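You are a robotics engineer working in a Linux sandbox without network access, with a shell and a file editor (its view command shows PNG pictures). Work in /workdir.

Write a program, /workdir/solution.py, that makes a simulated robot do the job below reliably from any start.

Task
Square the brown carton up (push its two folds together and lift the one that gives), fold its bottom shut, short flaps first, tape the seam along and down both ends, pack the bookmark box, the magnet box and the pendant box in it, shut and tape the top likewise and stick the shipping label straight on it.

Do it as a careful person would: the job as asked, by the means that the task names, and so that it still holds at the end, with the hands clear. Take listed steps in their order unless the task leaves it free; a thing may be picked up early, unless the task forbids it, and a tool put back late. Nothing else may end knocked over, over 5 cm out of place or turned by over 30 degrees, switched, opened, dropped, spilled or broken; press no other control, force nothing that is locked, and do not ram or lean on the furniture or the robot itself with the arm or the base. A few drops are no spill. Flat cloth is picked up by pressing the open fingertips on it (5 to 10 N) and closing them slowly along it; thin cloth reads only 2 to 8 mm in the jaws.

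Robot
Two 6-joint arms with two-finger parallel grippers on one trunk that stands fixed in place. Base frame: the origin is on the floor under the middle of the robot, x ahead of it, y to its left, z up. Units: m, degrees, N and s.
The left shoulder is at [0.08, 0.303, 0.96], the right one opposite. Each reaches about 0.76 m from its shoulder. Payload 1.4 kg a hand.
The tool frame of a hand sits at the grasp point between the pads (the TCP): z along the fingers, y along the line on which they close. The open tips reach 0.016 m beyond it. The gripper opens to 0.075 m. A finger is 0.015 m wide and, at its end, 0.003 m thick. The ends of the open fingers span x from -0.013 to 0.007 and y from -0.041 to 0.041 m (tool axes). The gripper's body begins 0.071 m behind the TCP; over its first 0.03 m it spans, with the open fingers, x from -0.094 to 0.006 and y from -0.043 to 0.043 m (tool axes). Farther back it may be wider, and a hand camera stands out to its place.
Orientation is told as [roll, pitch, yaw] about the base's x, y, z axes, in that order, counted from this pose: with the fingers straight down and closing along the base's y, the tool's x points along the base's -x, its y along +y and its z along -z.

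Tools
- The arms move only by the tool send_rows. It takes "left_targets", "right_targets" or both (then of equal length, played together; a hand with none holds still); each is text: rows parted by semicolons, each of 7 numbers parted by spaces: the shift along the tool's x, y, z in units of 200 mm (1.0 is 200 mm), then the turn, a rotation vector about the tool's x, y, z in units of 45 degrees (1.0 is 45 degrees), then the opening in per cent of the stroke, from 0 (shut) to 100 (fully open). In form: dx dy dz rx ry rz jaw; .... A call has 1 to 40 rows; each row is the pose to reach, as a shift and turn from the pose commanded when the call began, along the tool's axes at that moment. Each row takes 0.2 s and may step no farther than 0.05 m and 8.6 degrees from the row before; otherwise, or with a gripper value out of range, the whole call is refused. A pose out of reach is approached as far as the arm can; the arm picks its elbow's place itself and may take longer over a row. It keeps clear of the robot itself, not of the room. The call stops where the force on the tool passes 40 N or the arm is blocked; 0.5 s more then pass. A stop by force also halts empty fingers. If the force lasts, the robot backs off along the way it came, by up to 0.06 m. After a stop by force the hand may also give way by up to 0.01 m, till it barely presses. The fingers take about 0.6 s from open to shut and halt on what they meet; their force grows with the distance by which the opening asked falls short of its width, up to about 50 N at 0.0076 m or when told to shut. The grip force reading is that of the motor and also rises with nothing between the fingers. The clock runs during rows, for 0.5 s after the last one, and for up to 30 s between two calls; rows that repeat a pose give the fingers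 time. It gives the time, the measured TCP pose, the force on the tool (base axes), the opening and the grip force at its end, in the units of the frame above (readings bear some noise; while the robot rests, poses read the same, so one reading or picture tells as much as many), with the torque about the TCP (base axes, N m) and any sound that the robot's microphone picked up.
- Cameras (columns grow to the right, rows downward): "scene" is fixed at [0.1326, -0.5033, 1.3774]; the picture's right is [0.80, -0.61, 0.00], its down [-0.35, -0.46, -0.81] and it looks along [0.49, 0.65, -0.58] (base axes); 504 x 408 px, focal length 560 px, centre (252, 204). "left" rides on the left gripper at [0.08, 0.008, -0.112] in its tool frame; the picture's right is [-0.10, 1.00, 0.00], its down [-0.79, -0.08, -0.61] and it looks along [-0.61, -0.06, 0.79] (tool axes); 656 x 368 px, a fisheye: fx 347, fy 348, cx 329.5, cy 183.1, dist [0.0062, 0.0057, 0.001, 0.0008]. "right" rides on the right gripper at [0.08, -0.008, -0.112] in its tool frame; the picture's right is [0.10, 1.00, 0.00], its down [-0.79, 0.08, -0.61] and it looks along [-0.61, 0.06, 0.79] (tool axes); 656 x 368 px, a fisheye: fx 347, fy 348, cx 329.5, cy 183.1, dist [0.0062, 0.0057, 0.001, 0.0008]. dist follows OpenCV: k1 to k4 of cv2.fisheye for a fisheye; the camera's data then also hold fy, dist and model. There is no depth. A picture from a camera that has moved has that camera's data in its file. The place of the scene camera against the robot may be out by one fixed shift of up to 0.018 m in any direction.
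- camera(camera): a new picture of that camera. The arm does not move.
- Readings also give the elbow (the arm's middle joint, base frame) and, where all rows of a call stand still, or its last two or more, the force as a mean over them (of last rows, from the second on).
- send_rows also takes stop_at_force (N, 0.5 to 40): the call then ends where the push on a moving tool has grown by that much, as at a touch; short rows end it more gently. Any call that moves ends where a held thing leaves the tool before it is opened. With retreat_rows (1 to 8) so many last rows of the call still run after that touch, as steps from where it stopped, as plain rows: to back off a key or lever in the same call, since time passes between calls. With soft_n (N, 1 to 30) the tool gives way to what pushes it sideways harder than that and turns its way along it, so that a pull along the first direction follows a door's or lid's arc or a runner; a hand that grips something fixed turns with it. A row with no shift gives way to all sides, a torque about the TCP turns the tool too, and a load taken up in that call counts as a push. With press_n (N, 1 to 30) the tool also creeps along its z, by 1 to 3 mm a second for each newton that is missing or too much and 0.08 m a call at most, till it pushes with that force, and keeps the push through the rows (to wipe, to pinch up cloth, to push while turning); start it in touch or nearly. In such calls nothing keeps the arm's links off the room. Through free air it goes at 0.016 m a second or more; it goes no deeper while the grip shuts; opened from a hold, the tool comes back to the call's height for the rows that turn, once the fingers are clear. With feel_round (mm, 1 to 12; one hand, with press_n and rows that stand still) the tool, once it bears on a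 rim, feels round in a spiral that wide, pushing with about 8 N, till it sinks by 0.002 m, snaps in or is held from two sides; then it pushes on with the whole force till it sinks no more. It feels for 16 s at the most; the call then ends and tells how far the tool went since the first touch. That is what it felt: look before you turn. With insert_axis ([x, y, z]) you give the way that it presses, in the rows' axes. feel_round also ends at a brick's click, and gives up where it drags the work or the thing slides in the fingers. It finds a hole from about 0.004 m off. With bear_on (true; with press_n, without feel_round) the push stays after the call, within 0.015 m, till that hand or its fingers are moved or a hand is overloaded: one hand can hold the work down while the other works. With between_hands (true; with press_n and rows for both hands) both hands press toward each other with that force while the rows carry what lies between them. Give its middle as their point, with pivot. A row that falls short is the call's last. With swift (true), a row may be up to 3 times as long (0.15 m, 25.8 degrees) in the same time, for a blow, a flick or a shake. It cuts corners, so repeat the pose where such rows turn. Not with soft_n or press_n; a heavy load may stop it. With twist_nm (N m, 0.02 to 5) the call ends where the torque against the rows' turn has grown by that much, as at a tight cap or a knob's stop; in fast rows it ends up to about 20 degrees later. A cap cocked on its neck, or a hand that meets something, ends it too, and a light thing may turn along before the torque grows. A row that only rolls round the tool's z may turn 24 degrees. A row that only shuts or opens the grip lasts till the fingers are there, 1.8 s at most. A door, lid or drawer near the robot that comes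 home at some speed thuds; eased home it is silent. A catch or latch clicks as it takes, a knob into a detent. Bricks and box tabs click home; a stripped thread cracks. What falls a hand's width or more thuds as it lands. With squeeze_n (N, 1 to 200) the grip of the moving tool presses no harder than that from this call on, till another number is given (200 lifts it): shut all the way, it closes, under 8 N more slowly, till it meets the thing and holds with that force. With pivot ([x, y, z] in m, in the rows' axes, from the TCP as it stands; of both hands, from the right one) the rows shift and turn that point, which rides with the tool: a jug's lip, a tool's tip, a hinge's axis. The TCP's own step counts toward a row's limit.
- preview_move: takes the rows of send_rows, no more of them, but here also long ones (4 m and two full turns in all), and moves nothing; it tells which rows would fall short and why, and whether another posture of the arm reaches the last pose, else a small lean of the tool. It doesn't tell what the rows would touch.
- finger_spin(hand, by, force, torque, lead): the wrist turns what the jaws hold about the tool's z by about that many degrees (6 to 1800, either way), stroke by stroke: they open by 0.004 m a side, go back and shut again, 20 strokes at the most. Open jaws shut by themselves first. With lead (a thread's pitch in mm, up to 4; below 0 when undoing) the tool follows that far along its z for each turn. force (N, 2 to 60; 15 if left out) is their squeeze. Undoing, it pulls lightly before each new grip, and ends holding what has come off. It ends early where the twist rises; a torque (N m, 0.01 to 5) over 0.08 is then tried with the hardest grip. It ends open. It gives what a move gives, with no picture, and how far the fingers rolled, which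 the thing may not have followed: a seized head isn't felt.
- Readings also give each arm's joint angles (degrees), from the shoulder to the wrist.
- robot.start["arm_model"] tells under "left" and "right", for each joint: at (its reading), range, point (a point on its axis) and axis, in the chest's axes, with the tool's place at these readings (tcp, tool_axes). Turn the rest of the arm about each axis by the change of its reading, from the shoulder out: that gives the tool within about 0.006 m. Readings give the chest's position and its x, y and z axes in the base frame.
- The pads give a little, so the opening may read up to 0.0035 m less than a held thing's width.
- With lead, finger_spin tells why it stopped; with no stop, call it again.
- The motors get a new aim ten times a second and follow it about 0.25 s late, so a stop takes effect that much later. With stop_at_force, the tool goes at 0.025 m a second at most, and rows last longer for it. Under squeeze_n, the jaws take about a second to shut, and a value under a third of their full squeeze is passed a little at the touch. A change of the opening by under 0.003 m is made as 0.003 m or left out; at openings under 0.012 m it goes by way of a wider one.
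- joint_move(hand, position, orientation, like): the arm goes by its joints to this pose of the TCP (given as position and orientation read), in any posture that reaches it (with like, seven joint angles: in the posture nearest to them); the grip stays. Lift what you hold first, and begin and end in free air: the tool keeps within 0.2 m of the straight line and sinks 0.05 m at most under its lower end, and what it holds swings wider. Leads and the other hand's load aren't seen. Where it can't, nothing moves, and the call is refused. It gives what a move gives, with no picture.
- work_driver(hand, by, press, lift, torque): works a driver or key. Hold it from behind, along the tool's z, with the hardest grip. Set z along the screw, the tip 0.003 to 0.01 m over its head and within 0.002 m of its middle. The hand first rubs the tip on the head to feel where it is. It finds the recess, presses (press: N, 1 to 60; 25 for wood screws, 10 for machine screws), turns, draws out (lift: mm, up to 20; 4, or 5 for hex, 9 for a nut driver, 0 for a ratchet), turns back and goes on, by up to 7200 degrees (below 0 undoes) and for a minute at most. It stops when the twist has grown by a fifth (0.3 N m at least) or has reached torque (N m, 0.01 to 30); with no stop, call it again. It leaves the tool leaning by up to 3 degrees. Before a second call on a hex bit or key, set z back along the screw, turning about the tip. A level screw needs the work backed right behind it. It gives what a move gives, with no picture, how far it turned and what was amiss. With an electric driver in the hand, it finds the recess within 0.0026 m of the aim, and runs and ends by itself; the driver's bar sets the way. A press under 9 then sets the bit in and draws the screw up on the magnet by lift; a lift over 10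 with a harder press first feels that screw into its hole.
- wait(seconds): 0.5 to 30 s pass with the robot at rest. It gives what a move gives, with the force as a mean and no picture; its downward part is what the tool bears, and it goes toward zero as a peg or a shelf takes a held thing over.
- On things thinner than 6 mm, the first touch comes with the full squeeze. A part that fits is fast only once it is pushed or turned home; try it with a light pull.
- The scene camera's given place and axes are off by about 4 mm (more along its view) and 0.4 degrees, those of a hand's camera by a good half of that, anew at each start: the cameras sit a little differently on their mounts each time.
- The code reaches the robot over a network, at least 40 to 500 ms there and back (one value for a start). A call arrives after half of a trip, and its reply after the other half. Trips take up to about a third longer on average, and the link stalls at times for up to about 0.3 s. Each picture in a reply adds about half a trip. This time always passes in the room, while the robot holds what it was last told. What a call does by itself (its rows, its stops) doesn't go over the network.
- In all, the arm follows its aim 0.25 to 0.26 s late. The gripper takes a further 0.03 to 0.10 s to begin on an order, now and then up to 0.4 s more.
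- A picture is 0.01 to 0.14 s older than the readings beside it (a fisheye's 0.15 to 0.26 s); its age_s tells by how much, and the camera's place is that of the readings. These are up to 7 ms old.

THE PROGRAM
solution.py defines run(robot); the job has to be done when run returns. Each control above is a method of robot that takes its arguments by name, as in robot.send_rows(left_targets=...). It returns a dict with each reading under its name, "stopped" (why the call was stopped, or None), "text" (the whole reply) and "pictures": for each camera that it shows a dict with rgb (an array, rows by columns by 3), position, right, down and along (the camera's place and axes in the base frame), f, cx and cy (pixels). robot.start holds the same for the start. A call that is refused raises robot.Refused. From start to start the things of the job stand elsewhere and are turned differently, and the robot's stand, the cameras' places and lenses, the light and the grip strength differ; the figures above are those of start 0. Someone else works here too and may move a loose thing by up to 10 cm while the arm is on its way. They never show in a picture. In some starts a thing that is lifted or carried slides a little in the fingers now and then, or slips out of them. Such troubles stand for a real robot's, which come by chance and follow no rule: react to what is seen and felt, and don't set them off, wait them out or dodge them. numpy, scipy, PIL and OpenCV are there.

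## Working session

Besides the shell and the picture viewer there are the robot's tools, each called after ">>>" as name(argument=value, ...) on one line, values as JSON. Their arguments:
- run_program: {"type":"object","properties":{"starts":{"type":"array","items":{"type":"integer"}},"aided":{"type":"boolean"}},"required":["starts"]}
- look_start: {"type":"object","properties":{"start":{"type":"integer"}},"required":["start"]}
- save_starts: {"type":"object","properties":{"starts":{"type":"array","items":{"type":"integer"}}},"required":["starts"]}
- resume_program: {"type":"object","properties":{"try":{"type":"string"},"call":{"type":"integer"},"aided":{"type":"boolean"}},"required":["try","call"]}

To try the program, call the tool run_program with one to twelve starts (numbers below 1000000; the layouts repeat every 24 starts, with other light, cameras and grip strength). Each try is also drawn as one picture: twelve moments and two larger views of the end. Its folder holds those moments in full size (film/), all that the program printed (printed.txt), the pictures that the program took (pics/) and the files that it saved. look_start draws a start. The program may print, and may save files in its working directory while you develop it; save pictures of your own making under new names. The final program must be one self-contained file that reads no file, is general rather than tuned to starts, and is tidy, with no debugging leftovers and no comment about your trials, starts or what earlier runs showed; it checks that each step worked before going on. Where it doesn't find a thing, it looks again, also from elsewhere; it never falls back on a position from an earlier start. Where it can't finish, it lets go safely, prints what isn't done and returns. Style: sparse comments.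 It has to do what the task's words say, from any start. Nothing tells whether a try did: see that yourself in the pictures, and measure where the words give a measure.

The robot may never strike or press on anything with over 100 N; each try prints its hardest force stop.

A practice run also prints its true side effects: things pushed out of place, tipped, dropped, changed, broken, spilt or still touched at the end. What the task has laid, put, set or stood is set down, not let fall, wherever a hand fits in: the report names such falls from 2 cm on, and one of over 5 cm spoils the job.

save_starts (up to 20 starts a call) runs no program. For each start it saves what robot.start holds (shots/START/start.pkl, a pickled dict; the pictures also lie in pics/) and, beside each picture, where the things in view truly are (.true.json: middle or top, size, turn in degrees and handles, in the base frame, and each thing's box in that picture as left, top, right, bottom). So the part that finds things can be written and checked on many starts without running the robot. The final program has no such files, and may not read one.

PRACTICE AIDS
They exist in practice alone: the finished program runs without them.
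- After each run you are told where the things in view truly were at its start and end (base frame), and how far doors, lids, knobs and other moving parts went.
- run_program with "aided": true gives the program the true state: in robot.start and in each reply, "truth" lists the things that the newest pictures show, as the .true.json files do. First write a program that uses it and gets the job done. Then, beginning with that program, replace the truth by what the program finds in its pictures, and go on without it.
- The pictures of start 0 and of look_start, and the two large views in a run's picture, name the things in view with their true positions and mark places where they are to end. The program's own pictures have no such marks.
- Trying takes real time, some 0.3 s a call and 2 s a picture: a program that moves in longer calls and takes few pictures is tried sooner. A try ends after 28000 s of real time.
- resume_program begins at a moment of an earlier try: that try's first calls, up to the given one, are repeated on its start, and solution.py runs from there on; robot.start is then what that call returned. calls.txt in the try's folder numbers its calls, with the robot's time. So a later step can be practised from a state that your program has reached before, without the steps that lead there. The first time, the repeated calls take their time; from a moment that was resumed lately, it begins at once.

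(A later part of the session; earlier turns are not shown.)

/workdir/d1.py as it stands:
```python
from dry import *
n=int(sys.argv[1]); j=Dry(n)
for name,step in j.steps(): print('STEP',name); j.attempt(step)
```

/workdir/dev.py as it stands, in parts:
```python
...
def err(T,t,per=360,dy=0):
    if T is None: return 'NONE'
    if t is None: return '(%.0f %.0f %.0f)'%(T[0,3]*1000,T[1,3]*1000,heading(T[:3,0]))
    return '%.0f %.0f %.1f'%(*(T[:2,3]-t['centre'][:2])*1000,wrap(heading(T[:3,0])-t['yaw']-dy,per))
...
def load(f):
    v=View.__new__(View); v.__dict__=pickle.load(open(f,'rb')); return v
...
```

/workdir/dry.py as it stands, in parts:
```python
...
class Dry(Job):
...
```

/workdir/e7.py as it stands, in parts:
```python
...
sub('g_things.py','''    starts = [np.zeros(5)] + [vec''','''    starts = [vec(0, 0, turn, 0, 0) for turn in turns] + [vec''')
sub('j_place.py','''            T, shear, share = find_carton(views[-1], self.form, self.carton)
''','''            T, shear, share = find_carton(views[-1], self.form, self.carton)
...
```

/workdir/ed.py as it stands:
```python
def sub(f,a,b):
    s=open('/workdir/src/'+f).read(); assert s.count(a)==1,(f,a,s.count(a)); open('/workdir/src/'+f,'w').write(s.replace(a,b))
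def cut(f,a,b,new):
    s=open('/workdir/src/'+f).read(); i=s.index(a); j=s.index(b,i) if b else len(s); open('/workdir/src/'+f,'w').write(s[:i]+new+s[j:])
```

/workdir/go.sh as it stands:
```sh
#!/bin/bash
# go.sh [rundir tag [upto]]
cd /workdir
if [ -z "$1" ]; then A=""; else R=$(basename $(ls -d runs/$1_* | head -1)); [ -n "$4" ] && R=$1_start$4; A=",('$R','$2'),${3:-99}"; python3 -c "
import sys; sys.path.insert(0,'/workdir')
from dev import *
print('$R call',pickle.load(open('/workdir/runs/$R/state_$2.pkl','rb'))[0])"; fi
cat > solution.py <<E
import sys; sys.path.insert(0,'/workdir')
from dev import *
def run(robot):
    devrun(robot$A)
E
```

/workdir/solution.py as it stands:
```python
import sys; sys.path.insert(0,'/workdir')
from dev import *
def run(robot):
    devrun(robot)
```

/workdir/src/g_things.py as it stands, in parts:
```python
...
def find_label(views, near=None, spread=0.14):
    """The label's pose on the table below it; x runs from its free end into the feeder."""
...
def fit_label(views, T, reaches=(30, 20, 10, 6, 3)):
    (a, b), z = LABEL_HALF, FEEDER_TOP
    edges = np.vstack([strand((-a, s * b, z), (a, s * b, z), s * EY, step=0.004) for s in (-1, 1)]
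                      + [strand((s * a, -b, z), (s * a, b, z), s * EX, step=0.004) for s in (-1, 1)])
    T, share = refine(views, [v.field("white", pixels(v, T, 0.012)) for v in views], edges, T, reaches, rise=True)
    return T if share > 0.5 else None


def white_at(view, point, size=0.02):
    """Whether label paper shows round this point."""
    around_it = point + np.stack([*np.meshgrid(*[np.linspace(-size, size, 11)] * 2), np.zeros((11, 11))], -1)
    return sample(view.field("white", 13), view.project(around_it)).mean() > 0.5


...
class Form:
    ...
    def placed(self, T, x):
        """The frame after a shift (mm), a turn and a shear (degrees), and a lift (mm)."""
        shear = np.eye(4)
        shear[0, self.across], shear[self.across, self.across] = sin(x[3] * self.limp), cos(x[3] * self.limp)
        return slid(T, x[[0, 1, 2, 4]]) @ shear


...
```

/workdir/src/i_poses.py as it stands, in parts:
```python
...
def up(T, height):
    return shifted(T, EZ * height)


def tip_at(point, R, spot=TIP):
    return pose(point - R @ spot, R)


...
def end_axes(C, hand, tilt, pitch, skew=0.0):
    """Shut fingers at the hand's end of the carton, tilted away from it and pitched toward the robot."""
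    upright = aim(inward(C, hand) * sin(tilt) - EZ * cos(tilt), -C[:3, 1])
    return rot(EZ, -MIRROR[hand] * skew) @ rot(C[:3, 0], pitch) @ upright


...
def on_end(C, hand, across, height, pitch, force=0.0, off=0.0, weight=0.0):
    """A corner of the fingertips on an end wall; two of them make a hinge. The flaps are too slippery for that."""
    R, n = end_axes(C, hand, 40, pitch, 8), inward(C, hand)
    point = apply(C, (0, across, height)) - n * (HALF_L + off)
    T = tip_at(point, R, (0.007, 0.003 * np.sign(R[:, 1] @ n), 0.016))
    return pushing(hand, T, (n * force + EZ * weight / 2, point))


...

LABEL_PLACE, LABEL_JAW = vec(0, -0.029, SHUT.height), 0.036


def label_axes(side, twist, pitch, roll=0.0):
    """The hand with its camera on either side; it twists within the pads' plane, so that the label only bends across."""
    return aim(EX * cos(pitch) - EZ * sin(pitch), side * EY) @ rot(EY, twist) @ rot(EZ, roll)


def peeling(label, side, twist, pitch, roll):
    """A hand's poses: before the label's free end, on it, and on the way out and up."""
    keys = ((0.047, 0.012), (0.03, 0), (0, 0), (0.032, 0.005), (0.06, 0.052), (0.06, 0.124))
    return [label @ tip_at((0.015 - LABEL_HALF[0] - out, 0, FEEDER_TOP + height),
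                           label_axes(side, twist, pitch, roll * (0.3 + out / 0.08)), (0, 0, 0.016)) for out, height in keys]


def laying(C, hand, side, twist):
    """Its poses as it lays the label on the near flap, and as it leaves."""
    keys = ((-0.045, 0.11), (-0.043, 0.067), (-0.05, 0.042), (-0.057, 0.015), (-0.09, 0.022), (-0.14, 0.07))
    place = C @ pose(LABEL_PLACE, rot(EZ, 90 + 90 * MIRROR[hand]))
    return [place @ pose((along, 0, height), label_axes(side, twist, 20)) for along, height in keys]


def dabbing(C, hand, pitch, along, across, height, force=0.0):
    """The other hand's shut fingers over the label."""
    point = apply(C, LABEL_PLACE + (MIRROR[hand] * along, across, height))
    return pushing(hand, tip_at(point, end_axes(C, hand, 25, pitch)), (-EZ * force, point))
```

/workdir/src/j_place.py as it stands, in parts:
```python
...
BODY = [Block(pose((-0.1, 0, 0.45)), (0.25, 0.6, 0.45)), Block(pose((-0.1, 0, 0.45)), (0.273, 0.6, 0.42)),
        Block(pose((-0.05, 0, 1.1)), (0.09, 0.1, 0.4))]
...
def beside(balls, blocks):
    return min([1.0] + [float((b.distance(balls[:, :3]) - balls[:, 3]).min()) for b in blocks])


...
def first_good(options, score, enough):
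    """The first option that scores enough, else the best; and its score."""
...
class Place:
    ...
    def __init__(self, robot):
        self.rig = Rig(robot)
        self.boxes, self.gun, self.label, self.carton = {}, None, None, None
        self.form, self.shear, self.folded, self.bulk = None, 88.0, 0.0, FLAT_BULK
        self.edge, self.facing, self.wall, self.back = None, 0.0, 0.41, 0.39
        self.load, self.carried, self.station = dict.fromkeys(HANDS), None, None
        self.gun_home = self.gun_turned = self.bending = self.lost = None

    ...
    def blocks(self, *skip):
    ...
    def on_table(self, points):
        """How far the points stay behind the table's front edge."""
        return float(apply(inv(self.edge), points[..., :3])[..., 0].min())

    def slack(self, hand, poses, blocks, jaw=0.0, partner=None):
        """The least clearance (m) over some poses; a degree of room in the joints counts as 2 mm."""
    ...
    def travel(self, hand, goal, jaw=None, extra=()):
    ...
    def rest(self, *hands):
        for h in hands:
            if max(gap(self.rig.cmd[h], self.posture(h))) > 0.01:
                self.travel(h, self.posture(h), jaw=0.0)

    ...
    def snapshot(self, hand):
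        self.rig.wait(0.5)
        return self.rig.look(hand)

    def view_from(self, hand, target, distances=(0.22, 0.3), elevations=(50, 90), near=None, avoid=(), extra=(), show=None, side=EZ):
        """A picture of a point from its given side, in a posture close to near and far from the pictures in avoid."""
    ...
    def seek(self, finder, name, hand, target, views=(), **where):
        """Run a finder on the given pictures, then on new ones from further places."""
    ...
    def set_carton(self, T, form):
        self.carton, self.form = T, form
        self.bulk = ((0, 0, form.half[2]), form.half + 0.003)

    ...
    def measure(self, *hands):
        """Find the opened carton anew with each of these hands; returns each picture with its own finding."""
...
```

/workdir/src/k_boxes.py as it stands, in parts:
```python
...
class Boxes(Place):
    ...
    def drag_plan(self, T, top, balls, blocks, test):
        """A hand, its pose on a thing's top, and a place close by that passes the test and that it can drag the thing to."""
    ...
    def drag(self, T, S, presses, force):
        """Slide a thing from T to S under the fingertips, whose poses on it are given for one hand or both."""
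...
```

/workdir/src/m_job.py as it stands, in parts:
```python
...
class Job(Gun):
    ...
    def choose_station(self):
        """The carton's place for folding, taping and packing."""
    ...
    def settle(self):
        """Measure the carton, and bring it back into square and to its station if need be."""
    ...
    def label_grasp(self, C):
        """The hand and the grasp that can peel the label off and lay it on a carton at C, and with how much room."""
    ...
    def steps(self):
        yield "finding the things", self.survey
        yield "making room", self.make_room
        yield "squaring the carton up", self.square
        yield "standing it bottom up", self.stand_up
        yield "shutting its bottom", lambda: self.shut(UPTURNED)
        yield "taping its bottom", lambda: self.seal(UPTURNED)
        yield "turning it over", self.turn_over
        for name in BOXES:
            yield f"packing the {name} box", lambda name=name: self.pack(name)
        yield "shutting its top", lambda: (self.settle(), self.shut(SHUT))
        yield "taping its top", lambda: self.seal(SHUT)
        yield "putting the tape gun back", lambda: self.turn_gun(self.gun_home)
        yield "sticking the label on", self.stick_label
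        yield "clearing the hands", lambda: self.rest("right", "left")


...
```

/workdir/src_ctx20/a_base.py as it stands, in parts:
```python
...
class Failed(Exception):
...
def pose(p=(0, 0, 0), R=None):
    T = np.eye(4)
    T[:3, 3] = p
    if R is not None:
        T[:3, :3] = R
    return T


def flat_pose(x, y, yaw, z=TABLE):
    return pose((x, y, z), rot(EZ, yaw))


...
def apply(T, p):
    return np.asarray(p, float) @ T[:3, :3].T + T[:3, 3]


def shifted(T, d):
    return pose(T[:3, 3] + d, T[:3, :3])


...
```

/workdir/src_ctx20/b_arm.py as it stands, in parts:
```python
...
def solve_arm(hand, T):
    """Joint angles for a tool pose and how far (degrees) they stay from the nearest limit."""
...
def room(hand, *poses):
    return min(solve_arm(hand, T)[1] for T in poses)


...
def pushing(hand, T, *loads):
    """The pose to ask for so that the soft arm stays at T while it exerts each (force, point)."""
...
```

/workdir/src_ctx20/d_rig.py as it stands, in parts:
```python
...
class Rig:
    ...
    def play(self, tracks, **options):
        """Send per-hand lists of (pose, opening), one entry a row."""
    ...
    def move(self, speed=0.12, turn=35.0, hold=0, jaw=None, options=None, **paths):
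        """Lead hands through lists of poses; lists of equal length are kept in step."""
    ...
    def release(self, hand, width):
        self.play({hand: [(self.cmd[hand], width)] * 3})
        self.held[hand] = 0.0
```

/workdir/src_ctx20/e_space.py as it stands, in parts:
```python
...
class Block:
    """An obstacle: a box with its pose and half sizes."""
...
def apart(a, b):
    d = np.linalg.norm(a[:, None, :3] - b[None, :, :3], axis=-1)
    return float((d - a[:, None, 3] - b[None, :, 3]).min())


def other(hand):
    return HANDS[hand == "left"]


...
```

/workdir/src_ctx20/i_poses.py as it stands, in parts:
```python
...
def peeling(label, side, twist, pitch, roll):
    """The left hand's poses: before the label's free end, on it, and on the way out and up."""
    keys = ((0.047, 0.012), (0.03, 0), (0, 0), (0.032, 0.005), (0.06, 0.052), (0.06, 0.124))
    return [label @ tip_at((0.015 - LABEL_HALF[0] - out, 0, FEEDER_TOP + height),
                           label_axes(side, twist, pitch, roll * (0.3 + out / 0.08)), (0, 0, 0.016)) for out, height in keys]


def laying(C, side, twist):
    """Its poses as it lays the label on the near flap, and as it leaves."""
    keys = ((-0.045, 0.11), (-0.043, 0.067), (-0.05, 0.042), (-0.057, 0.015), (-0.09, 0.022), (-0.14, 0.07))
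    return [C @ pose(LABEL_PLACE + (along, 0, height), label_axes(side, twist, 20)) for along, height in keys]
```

```bash
cd /workdir && cat > t103.py <<'E'
from dry import *
with contextlib.redirect_stdout(io.StringIO()): j=Dry(22); j.choose_station()
j.boxes={}; j.set_carton(j.station,SHUT)
for C in (flat_pose(0.45,-0.23,-129),flat_pose(0.40,-0.28,-119),flat_pose(0.37,-0.31,-109),flat_pose(0.34,-0.34,-109)):
  b2=j.blocks("label", "carton") + [Block(up(C, SHUT.half[2]), SHUT.half + 0.003)]
  print(err(C,None),[round(1000*j.slack(h, [on_end(C, h, 0, 0.085, p, off=0.03)], j.blocks('carton'))) for h in HANDS for p in (20,36)])
  for side in (1,-1):
    print(' lay',side,[(round(room('right',*laying(C,'right',side,tw))),round(1000*j.slack('right',laying(C,'right',side,tw),j.blocks('carton')))) for tw in (-24,-12,0,12,24,36)])
    for pitch in (24,30):
      for roll in (-8,0,8) if side==1 else (0,):
        print('  ',side,pitch,roll,[(round(room('right',*peeling(j.label,side,tw,pitch,roll))),round(1000*j.slack('right',peeling(j.label,side,tw,pitch,roll),b2,LABEL_JAW))) for tw in (-24,-12,0,12,24,36)])
print([solve_arm('right',T)[0].round() for T in laying(flat_pose(0.45,-0.23,-129),'right',-1,0)])
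E
python3 t103.py
```

```text
(450 -230 -129) [-99, -38, 41, 28]
 lay 1 [(9, 17), (19, 38), (18, 36), (18, 35), (2, 5), (-14, -27)]
   1 24 -8 [(-55, -111), (-24, -49), (-3, -7), (7, -40), (12, -43), (15, -42)]
   1 24 0 [(-60, -121), (-33, -67), (-12, -24), (0, 0), (7, -43), (10, -42)]
   1 24 8 [(-62, -124), (-43, -85), (-21, -42), (-9, -18), (-2, -4), (2, -43)]
   1 30 -8 [(-50, -101), (-26, -52), (-8, -15), (3, -32), (9, -36), (12, -39)]
   1 30 0 [(-60, -119), (-35, -70), (-17, -33), (-5, -10), (2, -38), (7, -39)]
   1 30 8 [(-60, -120), (-44, -89), (-25, -51), (-14, -27), (-6, -13), (-2, -4)]
 lay -1 [(-56, -112), (-59, -118), (-59, -118), (-21, -42), (-17, -35), (-36, -72)]
   -1 24 0 [(39, -42), (40, -40), (29, -39), (23, -40), (-23, -46), (-58, -116)]
   -1 30 0 [(49, -32), (44, -32), (35, -32), (28, -32), (-25, -50), (-57, -114)]
(400 -280 -119) [-24, 40, 15, -4]
 lay 1 [(16, 13), (18, 22), (4, 8), (-9, -18), (-19, -39), (-28, -56)]
   1 24 -8 [(-55, -111), (-24, -49), (-3, -7), (7, -35), (12, -34), (15, -35)]
   1 24 0 [(-60, -121), (-33, -67), (-12, -24), (0, 0), (7, -38), (10, -36)]
   1 24 8 [(-62, -124), (-43, -85), (-21, -42), (-9, -18), (-2, -4), (2, -40)]
   1 30 -8 [(-50, -101), (-26, -52), (-8, -15), (3, -32), (9, -30), (12, -31)]
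   1 30 0 [(-60, -119), (-35, -70), (-17, -33), (-5, -10), (2, -36), (7, -32)]
   1 30 8 [(-60, -120), (-44, -89), (-25, -51), (-14, -27), (-6, -13), (-2, -4)]
 lay -1 [(-14, -28), (-23, -45), (-49, -98), (-48, -96), (-42, -84), (-44, -89)]
   -1 24 0 [(39, -30), (40, -30), (29, -14), (23, -2), (-23, -46), (-58, -116)]
   -1 30 0 [(49, -28), (44, -27), (35, -14), (28, -1), (-25, -50), (-57, -114)]
(370 -310 -109) [40, 46, 12, -9]
 lay 1 [(9, 5), (-5, -9), (-15, -30), (-24, -48), (-32, -64), (-39, -78)]
   1 24 -8 [(-55, -111), (-24, -49), (-3, -7), (7, -25), (12, -24), (15, -27)]
   1 24 0 [(-60, -121), (-33, -67), (-12, -24), (0, 0), (7, -28), (10, -31)]
   1 24 8 [(-62, -124), (-43, -85), (-21, -42), (-9, -18), (-2, -4), (2, -34)]
   1 30 -8 [(-50, -101), (-26, -52), (-8, -15), (3, -18), (9, -15), (12, -19)]
   1 30 0 [(-60, -119), (-35, -70), (-17, -33), (-5, -10), (2, -20), (7, -23)]
   1 30 8 [(-60, -120), (-44, -89), (-25, -51), (-14, -27), (-6, -13), (-2, -4)]
 lay -1 [(-25, -50), (-17, -35), (-9, -19), (-21, -42), (-52, -104), (-53, -106)]
   -1 24 0 [(39, -18), (40, -8), (29, 0), (23, 6), (-23, -46), (-58, -116)]
   -1 30 0 [(49, -13), (44, 2), (35, 12), (28, 19), (-25, -50), (-57, -114)]
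(340 -340 -109) [41, 46, -4, -28]
 lay 1 [(-2, -5), (-12, -24), (-20, -40), (-27, -55), (-34, -68), (-39, -79)]
   1 24 -8 [(-55, -111), (-24, -49), (-3, -7), (7, -11), (12, -18), (15, -22)]
   1 24 0 [(-60, -121), (-33, -67), (-12, -24), (0, 0), (7, -22), (10, -25)]
   1 24 8 [(-62, -124), (-43, -85), (-21, -42), (-9, -18), (-2, -4), (2, -29)]
   1 30 -8 [(-50, -101), (-26, -52), (-8, -15), (3, -10), (9, -7), (12, -14)]
   1 30 0 [(-60, -119), (-35, -70), (-17, -33), (-5, -10), (2, -11), (7, -18)]
   1 30 8 [(-60, -120), (-44, -89), (-25, -51), (-14, -27), (-6, -13), (-2, -4)]
 lay -1 [(-28, -55), (-21, -42), (-14, -28), (-6, -12), (-15, -30), (-47, -94)]
   -1 24 0 [(39, -13), (40, -8), (29, 0), (23, 14), (-23, -46), (-58, -116)]
   -1 30 0 [(49, -6), (44, 2), (35, 12), (28, 25), (-25, -50), (-57, -114)]
[array([ -11.,  -14.,  157.,  -15.,   34., -123.]), array([ -11.,   -2.,  162.,  -32.,   34., -122.]), array([ -12.,    6.,  164.,  -41.,   33., -124.]), array([ -14.,   17.,  165.,  -51.,   32., -126.]), array([ -23.,    9.,  164.,  -31.,   25., -140.]), array([ -38.,   -4.,  152.,   29.,   20., -177.])]
```

```bash
cd /workdir && grep -n "def drag\b\|def drag(" -A22 src/k_boxes.py; grep -n "def drag_plan" -A26 src/k_boxes.py; grep -n "def pressing" -A8 src/i_poses.py; grep -n "FEEDER_TOP *=\|FEEDER_TOP," src/g_things.py | head -2; python3 - <<'E'
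import json
for t in json.load(open('/workdir/shots/22/pics/000_scene.true.json'))['things']:
    if 'carton' not in t['name']: print(str(t)[:300])
E
diff <(sed -n '/def label_grasp/,/def recover/p' src_ctx20/m_job.py) <(sed -n '/def label_grasp/,/def recover/p' src/m_job.py) | head -120
```

```text
89:    def drag(self, T, S, presses, force):
90-        """Slide a thing from T to S under the fingertips, whose poses on it are given for one hand or both."""
91-        def way(hand):
92-            A, M, B = [blend(T, S, s) @ presses[hand] for s in (0, 0.5, 1)]
93-            pull = (B[:3, 3] - A[:3, 3]) / max(gap(A, B)[0], 0.02) * force / 2
94-            keys = ((A, 0), (A, pull), (M, pull), (B, pull), (B, 0))
95-            return [A] + [pushing(hand, H, (along - EZ * force, apply(H, TIP))) for H, along in keys]
96-
97-        self.rest(*[h for h in HANDS if h not in presses])
98-        for h, press in presses.items():
99-            self.travel(h, up(T @ press, 0.04), jaw=0.0)
100-        self.rig.move(speed=0.04, turn=15, hold=1, **{h: way(h) for h in presses})
101-        st(self.rig, "drag")  # DEBUG
102-        self.rig.move(speed=0.06, **{h: [up(S @ press, z) for z in (0, 0.04)] for h, press in presses.items()})
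103-
104-    def nudge_box(self, name, keep_out, suits):
105-        """Drag a box that no grasp can take; tells whether there is a place for it."""
106-        T, top = self.boxes[name], EZ * BOXES[name][1][2]
107-        plan = self.drag_plan(T, top, box_balls(name), self.blocks(name), self.spot_test(name, keep_out, suits))
108-        if plan and self.locate(name, plan[0], T @ plan[1]):
109-            self.drag(self.boxes[name], plan[2], {plan[0]: plan[1]}, 6)
110-            self.boxes[name] = plan[2]
111-            self.locate(name, plan[0], plan[2] @ plan[1])
70:    def drag_plan(self, T, top, balls, blocks, test):
71-        """A hand, its pose on a thing's top, and a place close by that passes the test and that it can drag the thing to."""
72-        def ease(S, hand, press):
73-            return self.slack(hand, [S @ press, up(S @ press, 0.04)], blocks)
74-
75-        ways = [(h, pressing(top, bearing, tilt, side)) for h in HANDS for tilt in (40, 55)
76-                for bearing in range(0, 360, 20) for side in (1, -1)]
77-        ways = [way for way in ways if ease(T, *way) > 0.004]
78-        steps = np.arange(-0.14, 0.141, 0.02)
79-        moves = sorted(itertools.product(steps, steps, (0, -15, 15, -30, 30)), key=lambda m: math.hypot(m[0], m[1], m[2] * 0.002))
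80-        close = min(0.008, beside(placed(T, balls), blocks) - 0.002)
81-        for x, y, turn in [m for m in moves if math.hypot(m[0], m[1]) > 0.03] if ways else ():
82-            S = shifted(turned(T, apply(T, top), EZ, turn), (x, y, 0))
83-            if all(beside(placed(blend(T, S, s), balls), blocks) > close for s in (0.25, 0.5, 0.75, 1)) and test(S):
84-                way, value = first_good(ways, lambda way: min(ease(blend(T, S, s), *way) for s in (0, 0.5, 1)), 0.012)
85-                if value > 0.004:
86-                    return (*way, S)
87-        return None
88-
89-    def drag(self, T, S, presses, force):
90-        """Slide a thing from T to S under the fingertips, whose poses on it are given for one hand or both."""
91-        def way(hand):
92-            A, M, B = [blend(T, S, s) @ presses[hand] for s in (0, 0.5, 1)]
93-            pull = (B[:3, 3] - A[:3, 3]) / max(gap(A, B)[0], 0.02) * force / 2
94-            keys = ((A, 0), (A, pull), (M, pull), (B, pull), (B, 0))
95-            return [A] + [pushing(hand, H, (along - EZ * force, apply(H, TIP))) for H, along in keys]
96-
183:def pressing(point, bearing, tilt, side):
184-    """Shut fingers with the long edge of their tip on a level face."""
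185-    ahead = vec(cos(bearing), sin(bearing), 0)
186-    return tip_at(point, aim(ahead * sin(tilt) - EZ * cos(tilt), side * np.cross(EZ, ahead)))
187-
188-
189-PACKING_OFFSET = 0.016
190-# Across the carton, the level set on, and the hand's tilt toward the robot, which lifts the wrist over the far flap.
191-SEATS = {"bookmark": (0.041, FLOOR, 18), "magnet": (-0.023, FLOOR, 0), "pendant": (-0.016, FLOOR + 0.032, 0)}
6:LABEL_HALF, FEEDER_TOP = vec(0.057, 0.038), 0.075
196:    T, score = search(views, "white", TABLE + FEEDER_TOP, stencil, 0.095, np.arange(-100, 101, 5), near, spread)
{'name': 'bookmark box', 'centre': [0.544, -0.112, 0.751], 'size': [0.15, 0.045, 0.022], 'yaw': 131.0, 'tilt': 0, 'foot_top_z': [0.74, 0.762], 'box': [120, 293, 167, 371]}
{'name': 'magnet box', 'centre': [0.453, -0.155, 0.755], 'size': [0.1, 0.052, 0.03], 'yaw': 74.0, 'tilt': 0, 'foot_top_z': [0.74, 0.77], 'box': [167, 295, 216, 351]}
{'name': 'pendant box', 'centre': [0.489, -0.544, 0.757], 'size': [0.054, 0.054, 0.034], 'yaw': -113.0, 'tilt': 0, 'foot_top_z': [0.74, 0.774], 'box': [214, 142, 246, 176]}
{'name': 'shipping label', 'centre': [0.633, -0.336, 0.815], 'size': [0.076, 0.114, 0.0], 'yaw': -135.0, 'tilt': 0, 'foot_top_z': [0.814, 0.816], 'box': [110, 183, 164, 243]}
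{'name': 'red tape gun', 'centre': [0.119, -0.707, 0.769], 'size': [0.307, 0.125, 0.058], 'yaw': -43.0, 'tilt': 0, 'foot_top_z': [0.74, 0.798], 'handles': [[0.038, -0.656, 0.769]], 'box': [374, 130, 448, 187]}
2c2
<         """How the left hand can peel the label off and lay it on a carton at C, and with how much room."""
---
>         """The hand and the grasp that can peel the label off and lay it on a carton at C, and with how much room."""
5,7c5,8
<         def score(grasp):
<             return min(self.slack("left", peeling(self.label, *grasp), blocks, LABEL_JAW),
<                        self.slack("left", laying(C, *grasp[:2]), self.blocks("carton")))
---
>         def score(option):
>             hand, grasp = option
>             return min(self.slack(hand, peeling(self.label, *grasp), blocks, LABEL_JAW),
>                        self.slack(hand, laying(C, hand, *grasp[:2]), self.blocks("carton")))
9,10c10,11
<         return first_good([(side, twist, pitch, roll) for twist in (0, -12, 12, -24, 24) for side in (-1, 1)
<                            for pitch, roll in ((30, 0), (30, 8), (30, -8), (24, 0))], score, 0.01)
---
>         return first_good([(hand, (side, twist, pitch, roll)) for hand in HANDS for twist in (0, -12, 12, -24, 24) for side in (-1, 1)
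>                            for pitch in (30, 24) for roll in (0, 8, -8)], score, 0.01)
13c14
<         """Peel the label off its feeder; returns the poses for laying it."""
---
>         """Peel the label off its feeder; returns the hand and its poses for laying it."""
16,20c17,22
<             old = self.label
<             self.label = self.seek(lambda views: find_label(views, old[:3, 3]), "label", "left", apply(old, (0, 0, FEEDER_TOP)),
<                                    distances=(0.2, 0.26), near=up(peeling(old, *self.label_grasp(self.carton)[0])[2], 0.06))
<             grasp, value = self.label_grasp(self.carton)
<             if gap(old, self.label)[0] > 0.025 or value < -0.004:
---
>             old, (looker, grasp) = self.label, self.label_grasp(self.carton)[0]
>             self.rest(other(looker))
>             self.label = self.seek(lambda views: find_label(views, old[:3, 3]), "label", looker, apply(old, (0, 0, FEEDER_TOP)),
>                                    distances=(0.2, 0.26), near=up(peeling(old, *grasp)[2], 0.06))
>             (hand, grasp), value = self.label_grasp(self.carton)
>             if gap(old, self.label)[0] > 0.025 or value < -0.004 or hand != looker:
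22,24c24,26
<             self.travel("left", peeling(self.label, *grasp)[0], jaw=LABEL_JAW)
<             close = fit_label([self.snapshot("left")], self.label)
<             print("   label", grasp, value, None if close is None else (inv(self.label) @ close)[:3, 3])  # DEBUG
---
>             self.travel(hand, peeling(self.label, *grasp)[0], jaw=LABEL_JAW)
>             close = fit_label([self.snapshot(hand)], self.label)
>             print("   label", (hand, grasp), value, None if close is None else (inv(self.label) @ close)[:3, 3])  # DEBUG
30,35c32,37
<             rig.move(left=way[1:3], speed=0.04, hold=2)
<             rig.play({"left": [(way[2], max(0.0, LABEL_JAW - 0.004 * k)) for k in range(1, 14)]}, squeeze_n=200)
<             st(rig, "shut", ["left"]); self.snapshot("left")  # DEBUG
<             rig.move(left=way[3:], speed=0.04)
<             if fit_label([self.snapshot("left")], close, (12, 8, 5, 3)) is None:
<                 return laying(self.carton, *grasp[:2])
---
>             rig.move(speed=0.04, hold=2, **{hand: way[1:3]})
>             rig.play({hand: [(way[2], max(0.0, LABEL_JAW - 0.004 * k)) for k in range(1, 14)]}, squeeze_n=200)
>             st(rig, "shut", [hand]); self.snapshot(hand)  # DEBUG
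>             rig.move(speed=0.04, **{hand: way[3:]})
>             if fit_label([self.snapshot(hand)], close, (12, 8, 5, 3)) is None:
>                 return hand, laying(self.carton, hand, *grasp[:2])
39,59c41,60
<         rig, C, way = self.rig, self.carton, self.take_label()
<         R = first_good([end_axes(C, "right", 25, pitch) for pitch in (8, 16, 24)],
<                        lambda R: room("right", *[tip_at(apply(C, LABEL_PLACE + (x, -0.02, 0.07)), R) for x in (-0.04, 0.14)]), 4)[0]
< 
<         def dab(along, across, height, force=0.0):
<             point = apply(C, LABEL_PLACE + (along, across, height))
<             return pushing("right", tip_at(point, R), (-EZ * force, point))
< 
<         self.travel("right", dab(0.14, 0, 0.07), jaw=0.0)
<         self.load["left"] = np.array([(x, 0, z, 0.025) for x in (-0.02, 0.02) for z in (0.03, 0.07, 0.1)])
<         self.travel("left", way[0])
<         self.load["left"] = None
<         rig.move(left=way[1:4], speed=0.03, hold=2)
<         rig.move(right=[dab(0.03, 0, 0.025), dab(0.03, 0, 0.003), dab(0.03, 0, 0, 5)], speed=0.05, hold=2)
<         rig.release("left", 0.008)
<         rig.move(left=way[4:], speed=0.04)
<         self.rest("left")
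<         dabs = [dab(0.03, 0, 0.01)]
<         for along, across in ((0, 0), (-0.04, 0.02), (-0.04, -0.02), (0, -0.02), (0.042, -0.02), (0.042, 0.02), (0, 0.02)):
<             dabs += [dab(along, across, 0.008), dab(along, across, 0, 6), dab(along, across, 0, 6), dab(along, across, 0.008)]
<         rig.move(right=dabs + [dab(0.08, 0, 0.06)], speed=0.05)
---
>         rig, C, (hand, way) = self.rig, self.carton, self.take_label()
>         helper = other(hand)
>         pitch = first_good(range(8, 49, 8), lambda p: room(helper, *[dabbing(C, helper, p, x, y, 0.07) for x in (-0.04, 0.14)
>                                                                      for y in (-0.02, 0.02)]), 4)[0]
> 
>         def dabs(*keys):
>             return {helper: [dabbing(C, helper, pitch, *key) for key in keys]}
> 
>         self.travel(helper, dabbing(C, helper, pitch, 0.14, 0, 0.07), jaw=0.0)
>         self.load[hand] = np.array([(x, 0, z, 0.025) for x in (-0.02, 0.02) for z in (0.03, 0.07, 0.1)])
>         self.travel(hand, way[0])
>         self.load[hand] = None
>         rig.move(speed=0.03, hold=2, **{hand: way[1:4]})
>         rig.move(speed=0.05, hold=2, **dabs((0.03, 0, 0.025), (0.03, 0, 0.003), (0.03, 0, 0, 5)))
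>         rig.release(hand, 0.008)
>         rig.move(speed=0.04, **{hand: way[4:]})
>         self.rest(hand)
>         spots = ((0, 0), (-0.04, 0.02), (-0.04, -0.02), (0, -0.02), (0.042, -0.02), (0.042, 0.02), (0, 0.02))
>         keys = [(*spot, *press) for spot in spots for press in ((0.008, 0), (0, 6), (0, 6), (0.008, 0))]
>         rig.move(speed=0.05, **dabs((0.03, 0, 0.01), *keys, (0.08, 0, 0.06)))
62c63
<         """Where the carton leaves the left hand room for the label."""
---
>         """Where the carton leaves a hand room for the label."""
71,73c72,75
<         moves = sorted(itertools.product((0, 0.04, 0.08, 0.11, 0.14), (0, 0.03, -0.03), (0, 10, -10, 20, -20)),
<                        key=lambda m: math.hypot(m[0], m[1], m[2] * 0.003))
<         return first_good([self.carton] + [self.station @ flat_pose(*m, 0) for m in moves], score, 0.012)[0]
---
>         moves = itertools.product((0, 0.03, -0.03), (0, -0.04, -0.08, -0.11, -0.14), range(-40, 41, 10))
>         places = [shifted(self.station @ flat_pose(0, 0, turn, 0), self.edge[:3, :2] @ shift)
>                   for *shift, turn in sorted(moves, key=lambda m: math.hypot(m[0], m[1], m[2] * 0.003))]
>         return first_good([self.carton] + places, score, 0.012)[0]
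81,82c83,85
<             self.rest("right")
<             self.measure("left")
---
>             hand = self.label_grasp(self.carton)[0][0]
>             self.rest(other(hand))
```

```bash
cd /workdir && python3 - <<'E'
from ed import *
cut('i_poses.py','def laying','    return pushing(hand, tip_at(point, end_axes(C, hand, 25, pitch))','''def laying(C, side, twist):
    """Its poses as it lays the label on the near flap, and as it leaves."""
    keys = ((-0.045, 0.11), (-0.043, 0.067), (-0.05, 0.042), (-0.057, 0.015), (-0.09, 0.022), (-0.14, 0.07))
    return [C @ pose(LABEL_PLACE + (along, 0, height), label_axes(side, twist, 20)) for along, height in keys]


def dabbing(C, pitch, along, across, height, force=0.0):
    """The shut right fingers over the label."""
    point = apply(C, LABEL_PLACE + (along, across, height))
''')
sub('i_poses.py','return pushing(hand, tip_at(point, end_axes(C, hand, 25, pitch))','return pushing("right", tip_at(point, end_axes(C, "right", 25, pitch))')
sub('i_poses.py','''"""A hand's poses: before the label's''','''"""The left hand's poses: before the label's''')
sub('i_poses.py','''LABEL_PLACE, LABEL_JAW = vec(0, -0.029, SHUT.height), 0.036
''','''LABEL_PLACE, LABEL_JAW = vec(0, -0.029, SHUT.height), 0.036
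FEEDER_BACK = vec(0.069, 0, FEEDER_TOP)
FEEDER_BALLS = np.array([(x, y, 0.04, 0.02) for x in np.linspace(-0.035, 0.066, 5) for y in (-0.039, 0, 0.039)])
''')
cut('m_job.py','    def label_grasp','    def recover','''    def label_grasp(self, label, C=None):
        """How the left hand can peel the label off, and lay it on a carton at C, and with how much room."""
        blocks = self.blocks("label", "carton") + ([] if C is None else [Block(up(C, SHUT.half[2]), SHUT.half + 0.003)])

        def score(grasp):
            return min(self.slack("left", peeling(label, *grasp), blocks, LABEL_JAW),
                       1.0 if C is None else self.slack("left", laying(C, *grasp[:2]), self.blocks("carton")))

        return first_good([(side, twist, pitch, roll) for twist in (0, -12, 12, -24, 24) for side in (-1, 1)
                           for pitch, roll in ((30, 0), (30, 8), (30, -8), (24, 0))], score, 0.01)

    def locate_label(self, hand, near):
        """Tells whether the label is where it was."""
        old = self.label
        self.label = self.seek(lambda views: find_label(views, old[:3, 3]), "label", hand, apply(old, (0, 0, FEEDER_TOP)),
                               distances=(0.2, 0.26), near=up(near, 0.06))
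        return gap(old, self.label)[0] < 0.025

    def take_label(self):
        """Peel the label off its feeder; returns the poses for laying it."""
        rig, first = self.rig, None
        for _ in range(5):
            still = self.locate_label("left", peeling(self.label, *self.label_grasp(self.label, self.carton)[0])[2])
            grasp, value = self.label_grasp(self.label, self.carton)
            if not still or value < -0.004:
                continue
            self.travel("left", peeling(self.label, *grasp)[0], jaw=LABEL_JAW)
            close = fit_label([self.snapshot("left")], self.label)
            print("   label", grasp, value, None if close is None else (inv(self.label) @ close)[:3, 3])  # DEBUG
            if close is None or gap(close, self.label)[0] > 0.02:
                continue
            # A label that is part way out droops, and is gripped deeper.
            first = close if first is None else first
            way = peeling(close @ pose(EX * np.clip((inv(close) @ first)[0, 3] / 2, 0, 0.02)), *grasp)
            rig.move(left=way[1:3], speed=0.04, hold=2)
            rig.play({"left": [(way[2], max(0.0, LABEL_JAW - 0.004 * k)) for k in range(1, 14)]}, squeeze_n=200)
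            st(rig, "shut", ["left"]); self.snapshot("left")  # DEBUG
            rig.move(left=way[3:], speed=0.04)
            if fit_label([self.snapshot("left")], close, (12, 8, 5, 3)) is None:
                return laying(self.carton, *grasp[:2])
        raise Failed("the label cannot be taken")

    def lay_label(self):
        rig, C, way = self.rig, self.carton, self.take_label()

        def ease(pitch):
            return self.slack("right", [dabbing(C, pitch, x, -0.02, z) for x, z in ((-0.04, 0.07), (0.14, 0.07), (0.042, 0))], BODY)

        def dabs(*keys):
            return [dabbing(C, pitch, *key) for key in keys]

        pitch = first_good((8, 16, 24, 0, -8, -16), ease, 0.008)[0]
        self.travel("right", dabbing(C, pitch, 0.14, 0, 0.07), jaw=0.0)
        self.load["left"] = np.array([(x, 0, z, 0.025) for x in (-0.02, 0.02) for z in (0.03, 0.07, 0.1)])
        self.travel("left", way[0])
        self.load["left"] = None
        rig.move(left=way[1:4], speed=0.03, hold=2)
        rig.move(right=dabs((0.03, 0, 0.025), (0.03, 0, 0.003), (0.03, 0, 0, 5)), speed=0.05, hold=2)
        rig.release("left", 0.008)
        rig.move(left=way[4:], speed=0.04)
        self.rest("left")
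        spots = ((0, 0), (-0.04, 0.02), (-0.04, -0.02), (0, -0.02), (0.042, -0.02), (0.042, 0.02), (0, 0.02))
        keys = [(*spot, *press) for spot in spots for press in ((0.008, 0), (0, 6), (0, 6), (0.008, 0))]
        rig.move(right=dabs((0.03, 0, 0.01), *keys, (0.08, 0, 0.06)), speed=0.05)

    def label_place(self, label):
        """Where the carton leaves the left hand room for a label at this pose."""
        blocks = self.blocks("carton")
        rim = np.array([(x, y, 0.03, 0.001) for x in np.linspace(-HALF_L, HALF_L, 9) for y in np.linspace(-HALF_W, HALF_W, 7)])

        def score(C):
            there, need = placed(C, rim), 1.0
            if C is not self.carton:
                hands = [max(self.slack(h, [on_end(C, h, 0, 0.085, pitch, off=0.03)], blocks) for pitch in (20, 4)) for h in HANDS]
                need = min(beside(there, blocks), apart(there, placed(label, FEEDER_BALLS)), self.on_table(there) + 0.025, *hands)
            return min(need, self.label_grasp(label, C)[1]) if need > 0 else -0.5

        moves = itertools.product((0, 0.03, -0.03), (0, -0.04, -0.08, -0.11, -0.14, -0.17), range(-30, 31, 10))
        places = [shifted(self.station @ flat_pose(0, 0, turn, 0), self.edge[:3, :2] @ shift)
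                  for *shift, turn in sorted(moves, key=lambda m: math.hypot(m[0], m[1], m[2] * 0.003))]
        return first_good([self.carton] + places, score, 0.012)[0]

    def reach_label(self):
        """Shift the carton, and draw the label's feeder in if it stands too far away."""
        def near_enough(label, spare=0.015):
            return self.label_grasp(label @ pose(EX * spare))[1] > 0.002

        for _ in range(4):
            old, plan = self.label, None
            if not near_enough(old, 0):
                plan = self.drag_plan(old, FEEDER_BACK, FEEDER_BALLS, self.blocks("label", "carton"), near_enough)
            place = self.label_place(plan[2] if plan else old)
            if place is not self.carton:
                self.station = place
                self.settle()
            if plan is None:
                return
            hand, press, goal = plan
            self.rest(other(hand))
            if self.locate_label(hand, old @ press):
                self.feeder_home = self.feeder_home or (self.label, {hand: press})
                self.drag(self.label, goal, {hand: press}, 11)
                self.label = goal
                self.locate_label(hand, goal @ press)
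                print("   feeder", err(old, None), err(goal, None), err(self.label, None), err(self.carton, None))  # DEBUG

    def stick_label(self):
        for _ in range(3):
            self.reach_label()
            self.rest("right")
            self.measure("left")
            self.lay_label()
            middle, views = apply(self.carton, LABEL_PLACE), []
            for _ in range(2):
                views += self.view_from("right", middle, elevations=(65, 90), avoid=views)
                if views and white_at(views[-1], middle):
                    return
        raise Failed("the label does not stay on the carton")

    def tidy_up(self):
        if self.feeder_home:
            self.drag(self.label, *self.feeder_home, 11)
            self.label, self.feeder_home = self.feeder_home[0], None
        self.rest("right", "left")

''')
sub('m_job.py','yield "clearing the hands", lambda: self.rest("right", "left")','yield "tidying up", self.tidy_up')
sub('j_place.py','self.gun_home = self.gun_turned = self.bending = self.lost = None','self.gun_home = self.gun_turned = self.feeder_home = self.bending = self.lost = None')
E
time python3 d1.py 22 | grep "STEP\|OUT\|NOVIEW\|label\|Failed\|pitches\|feeder\|drag" | cut -c1-150 | tail -12
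```

```text
STEP packing the pendant box
STEP shutting its top
STEP taping its top
STEP putting the tape gun back
STEP sticking the label on
   pitches [[20, 20, 20, 20, 20], [20, 20, 16, 16, 16]]
[#338 863s] drag | l p=[0.262 0.068 1.035] e=[-0.  0.  0.] F=[0. 0. 0.] o=0.0 | r p=[ 0.578 -0.334  0.792] e=[-0. -0. -0.] F=[0. 0. 0.] o=0.0
   feeder (633 -336 -45) (573 -296 -45) (573 -296 -45) (332 -352 -99)
NOVIEW label left
   label (-1, 0, 30, 0) 0.012062159414467505 [0. 0. 0.]
STEP tidying up
[#364 937s] drag | l p=[0.262 0.068 1.035] e=[-0.  0.  0.] F=[0. 0. 0.] o=0.0 | r p=[ 0.638 -0.373  0.788] e=[-0. -0. -0.] F=[0. 0. 0.] o=0.0
real	0m46.670s
user	0m46.440s
sys	0m0.203s
```

```bash
cd /workdir && ./go.sh
```

```text
(no output)
```

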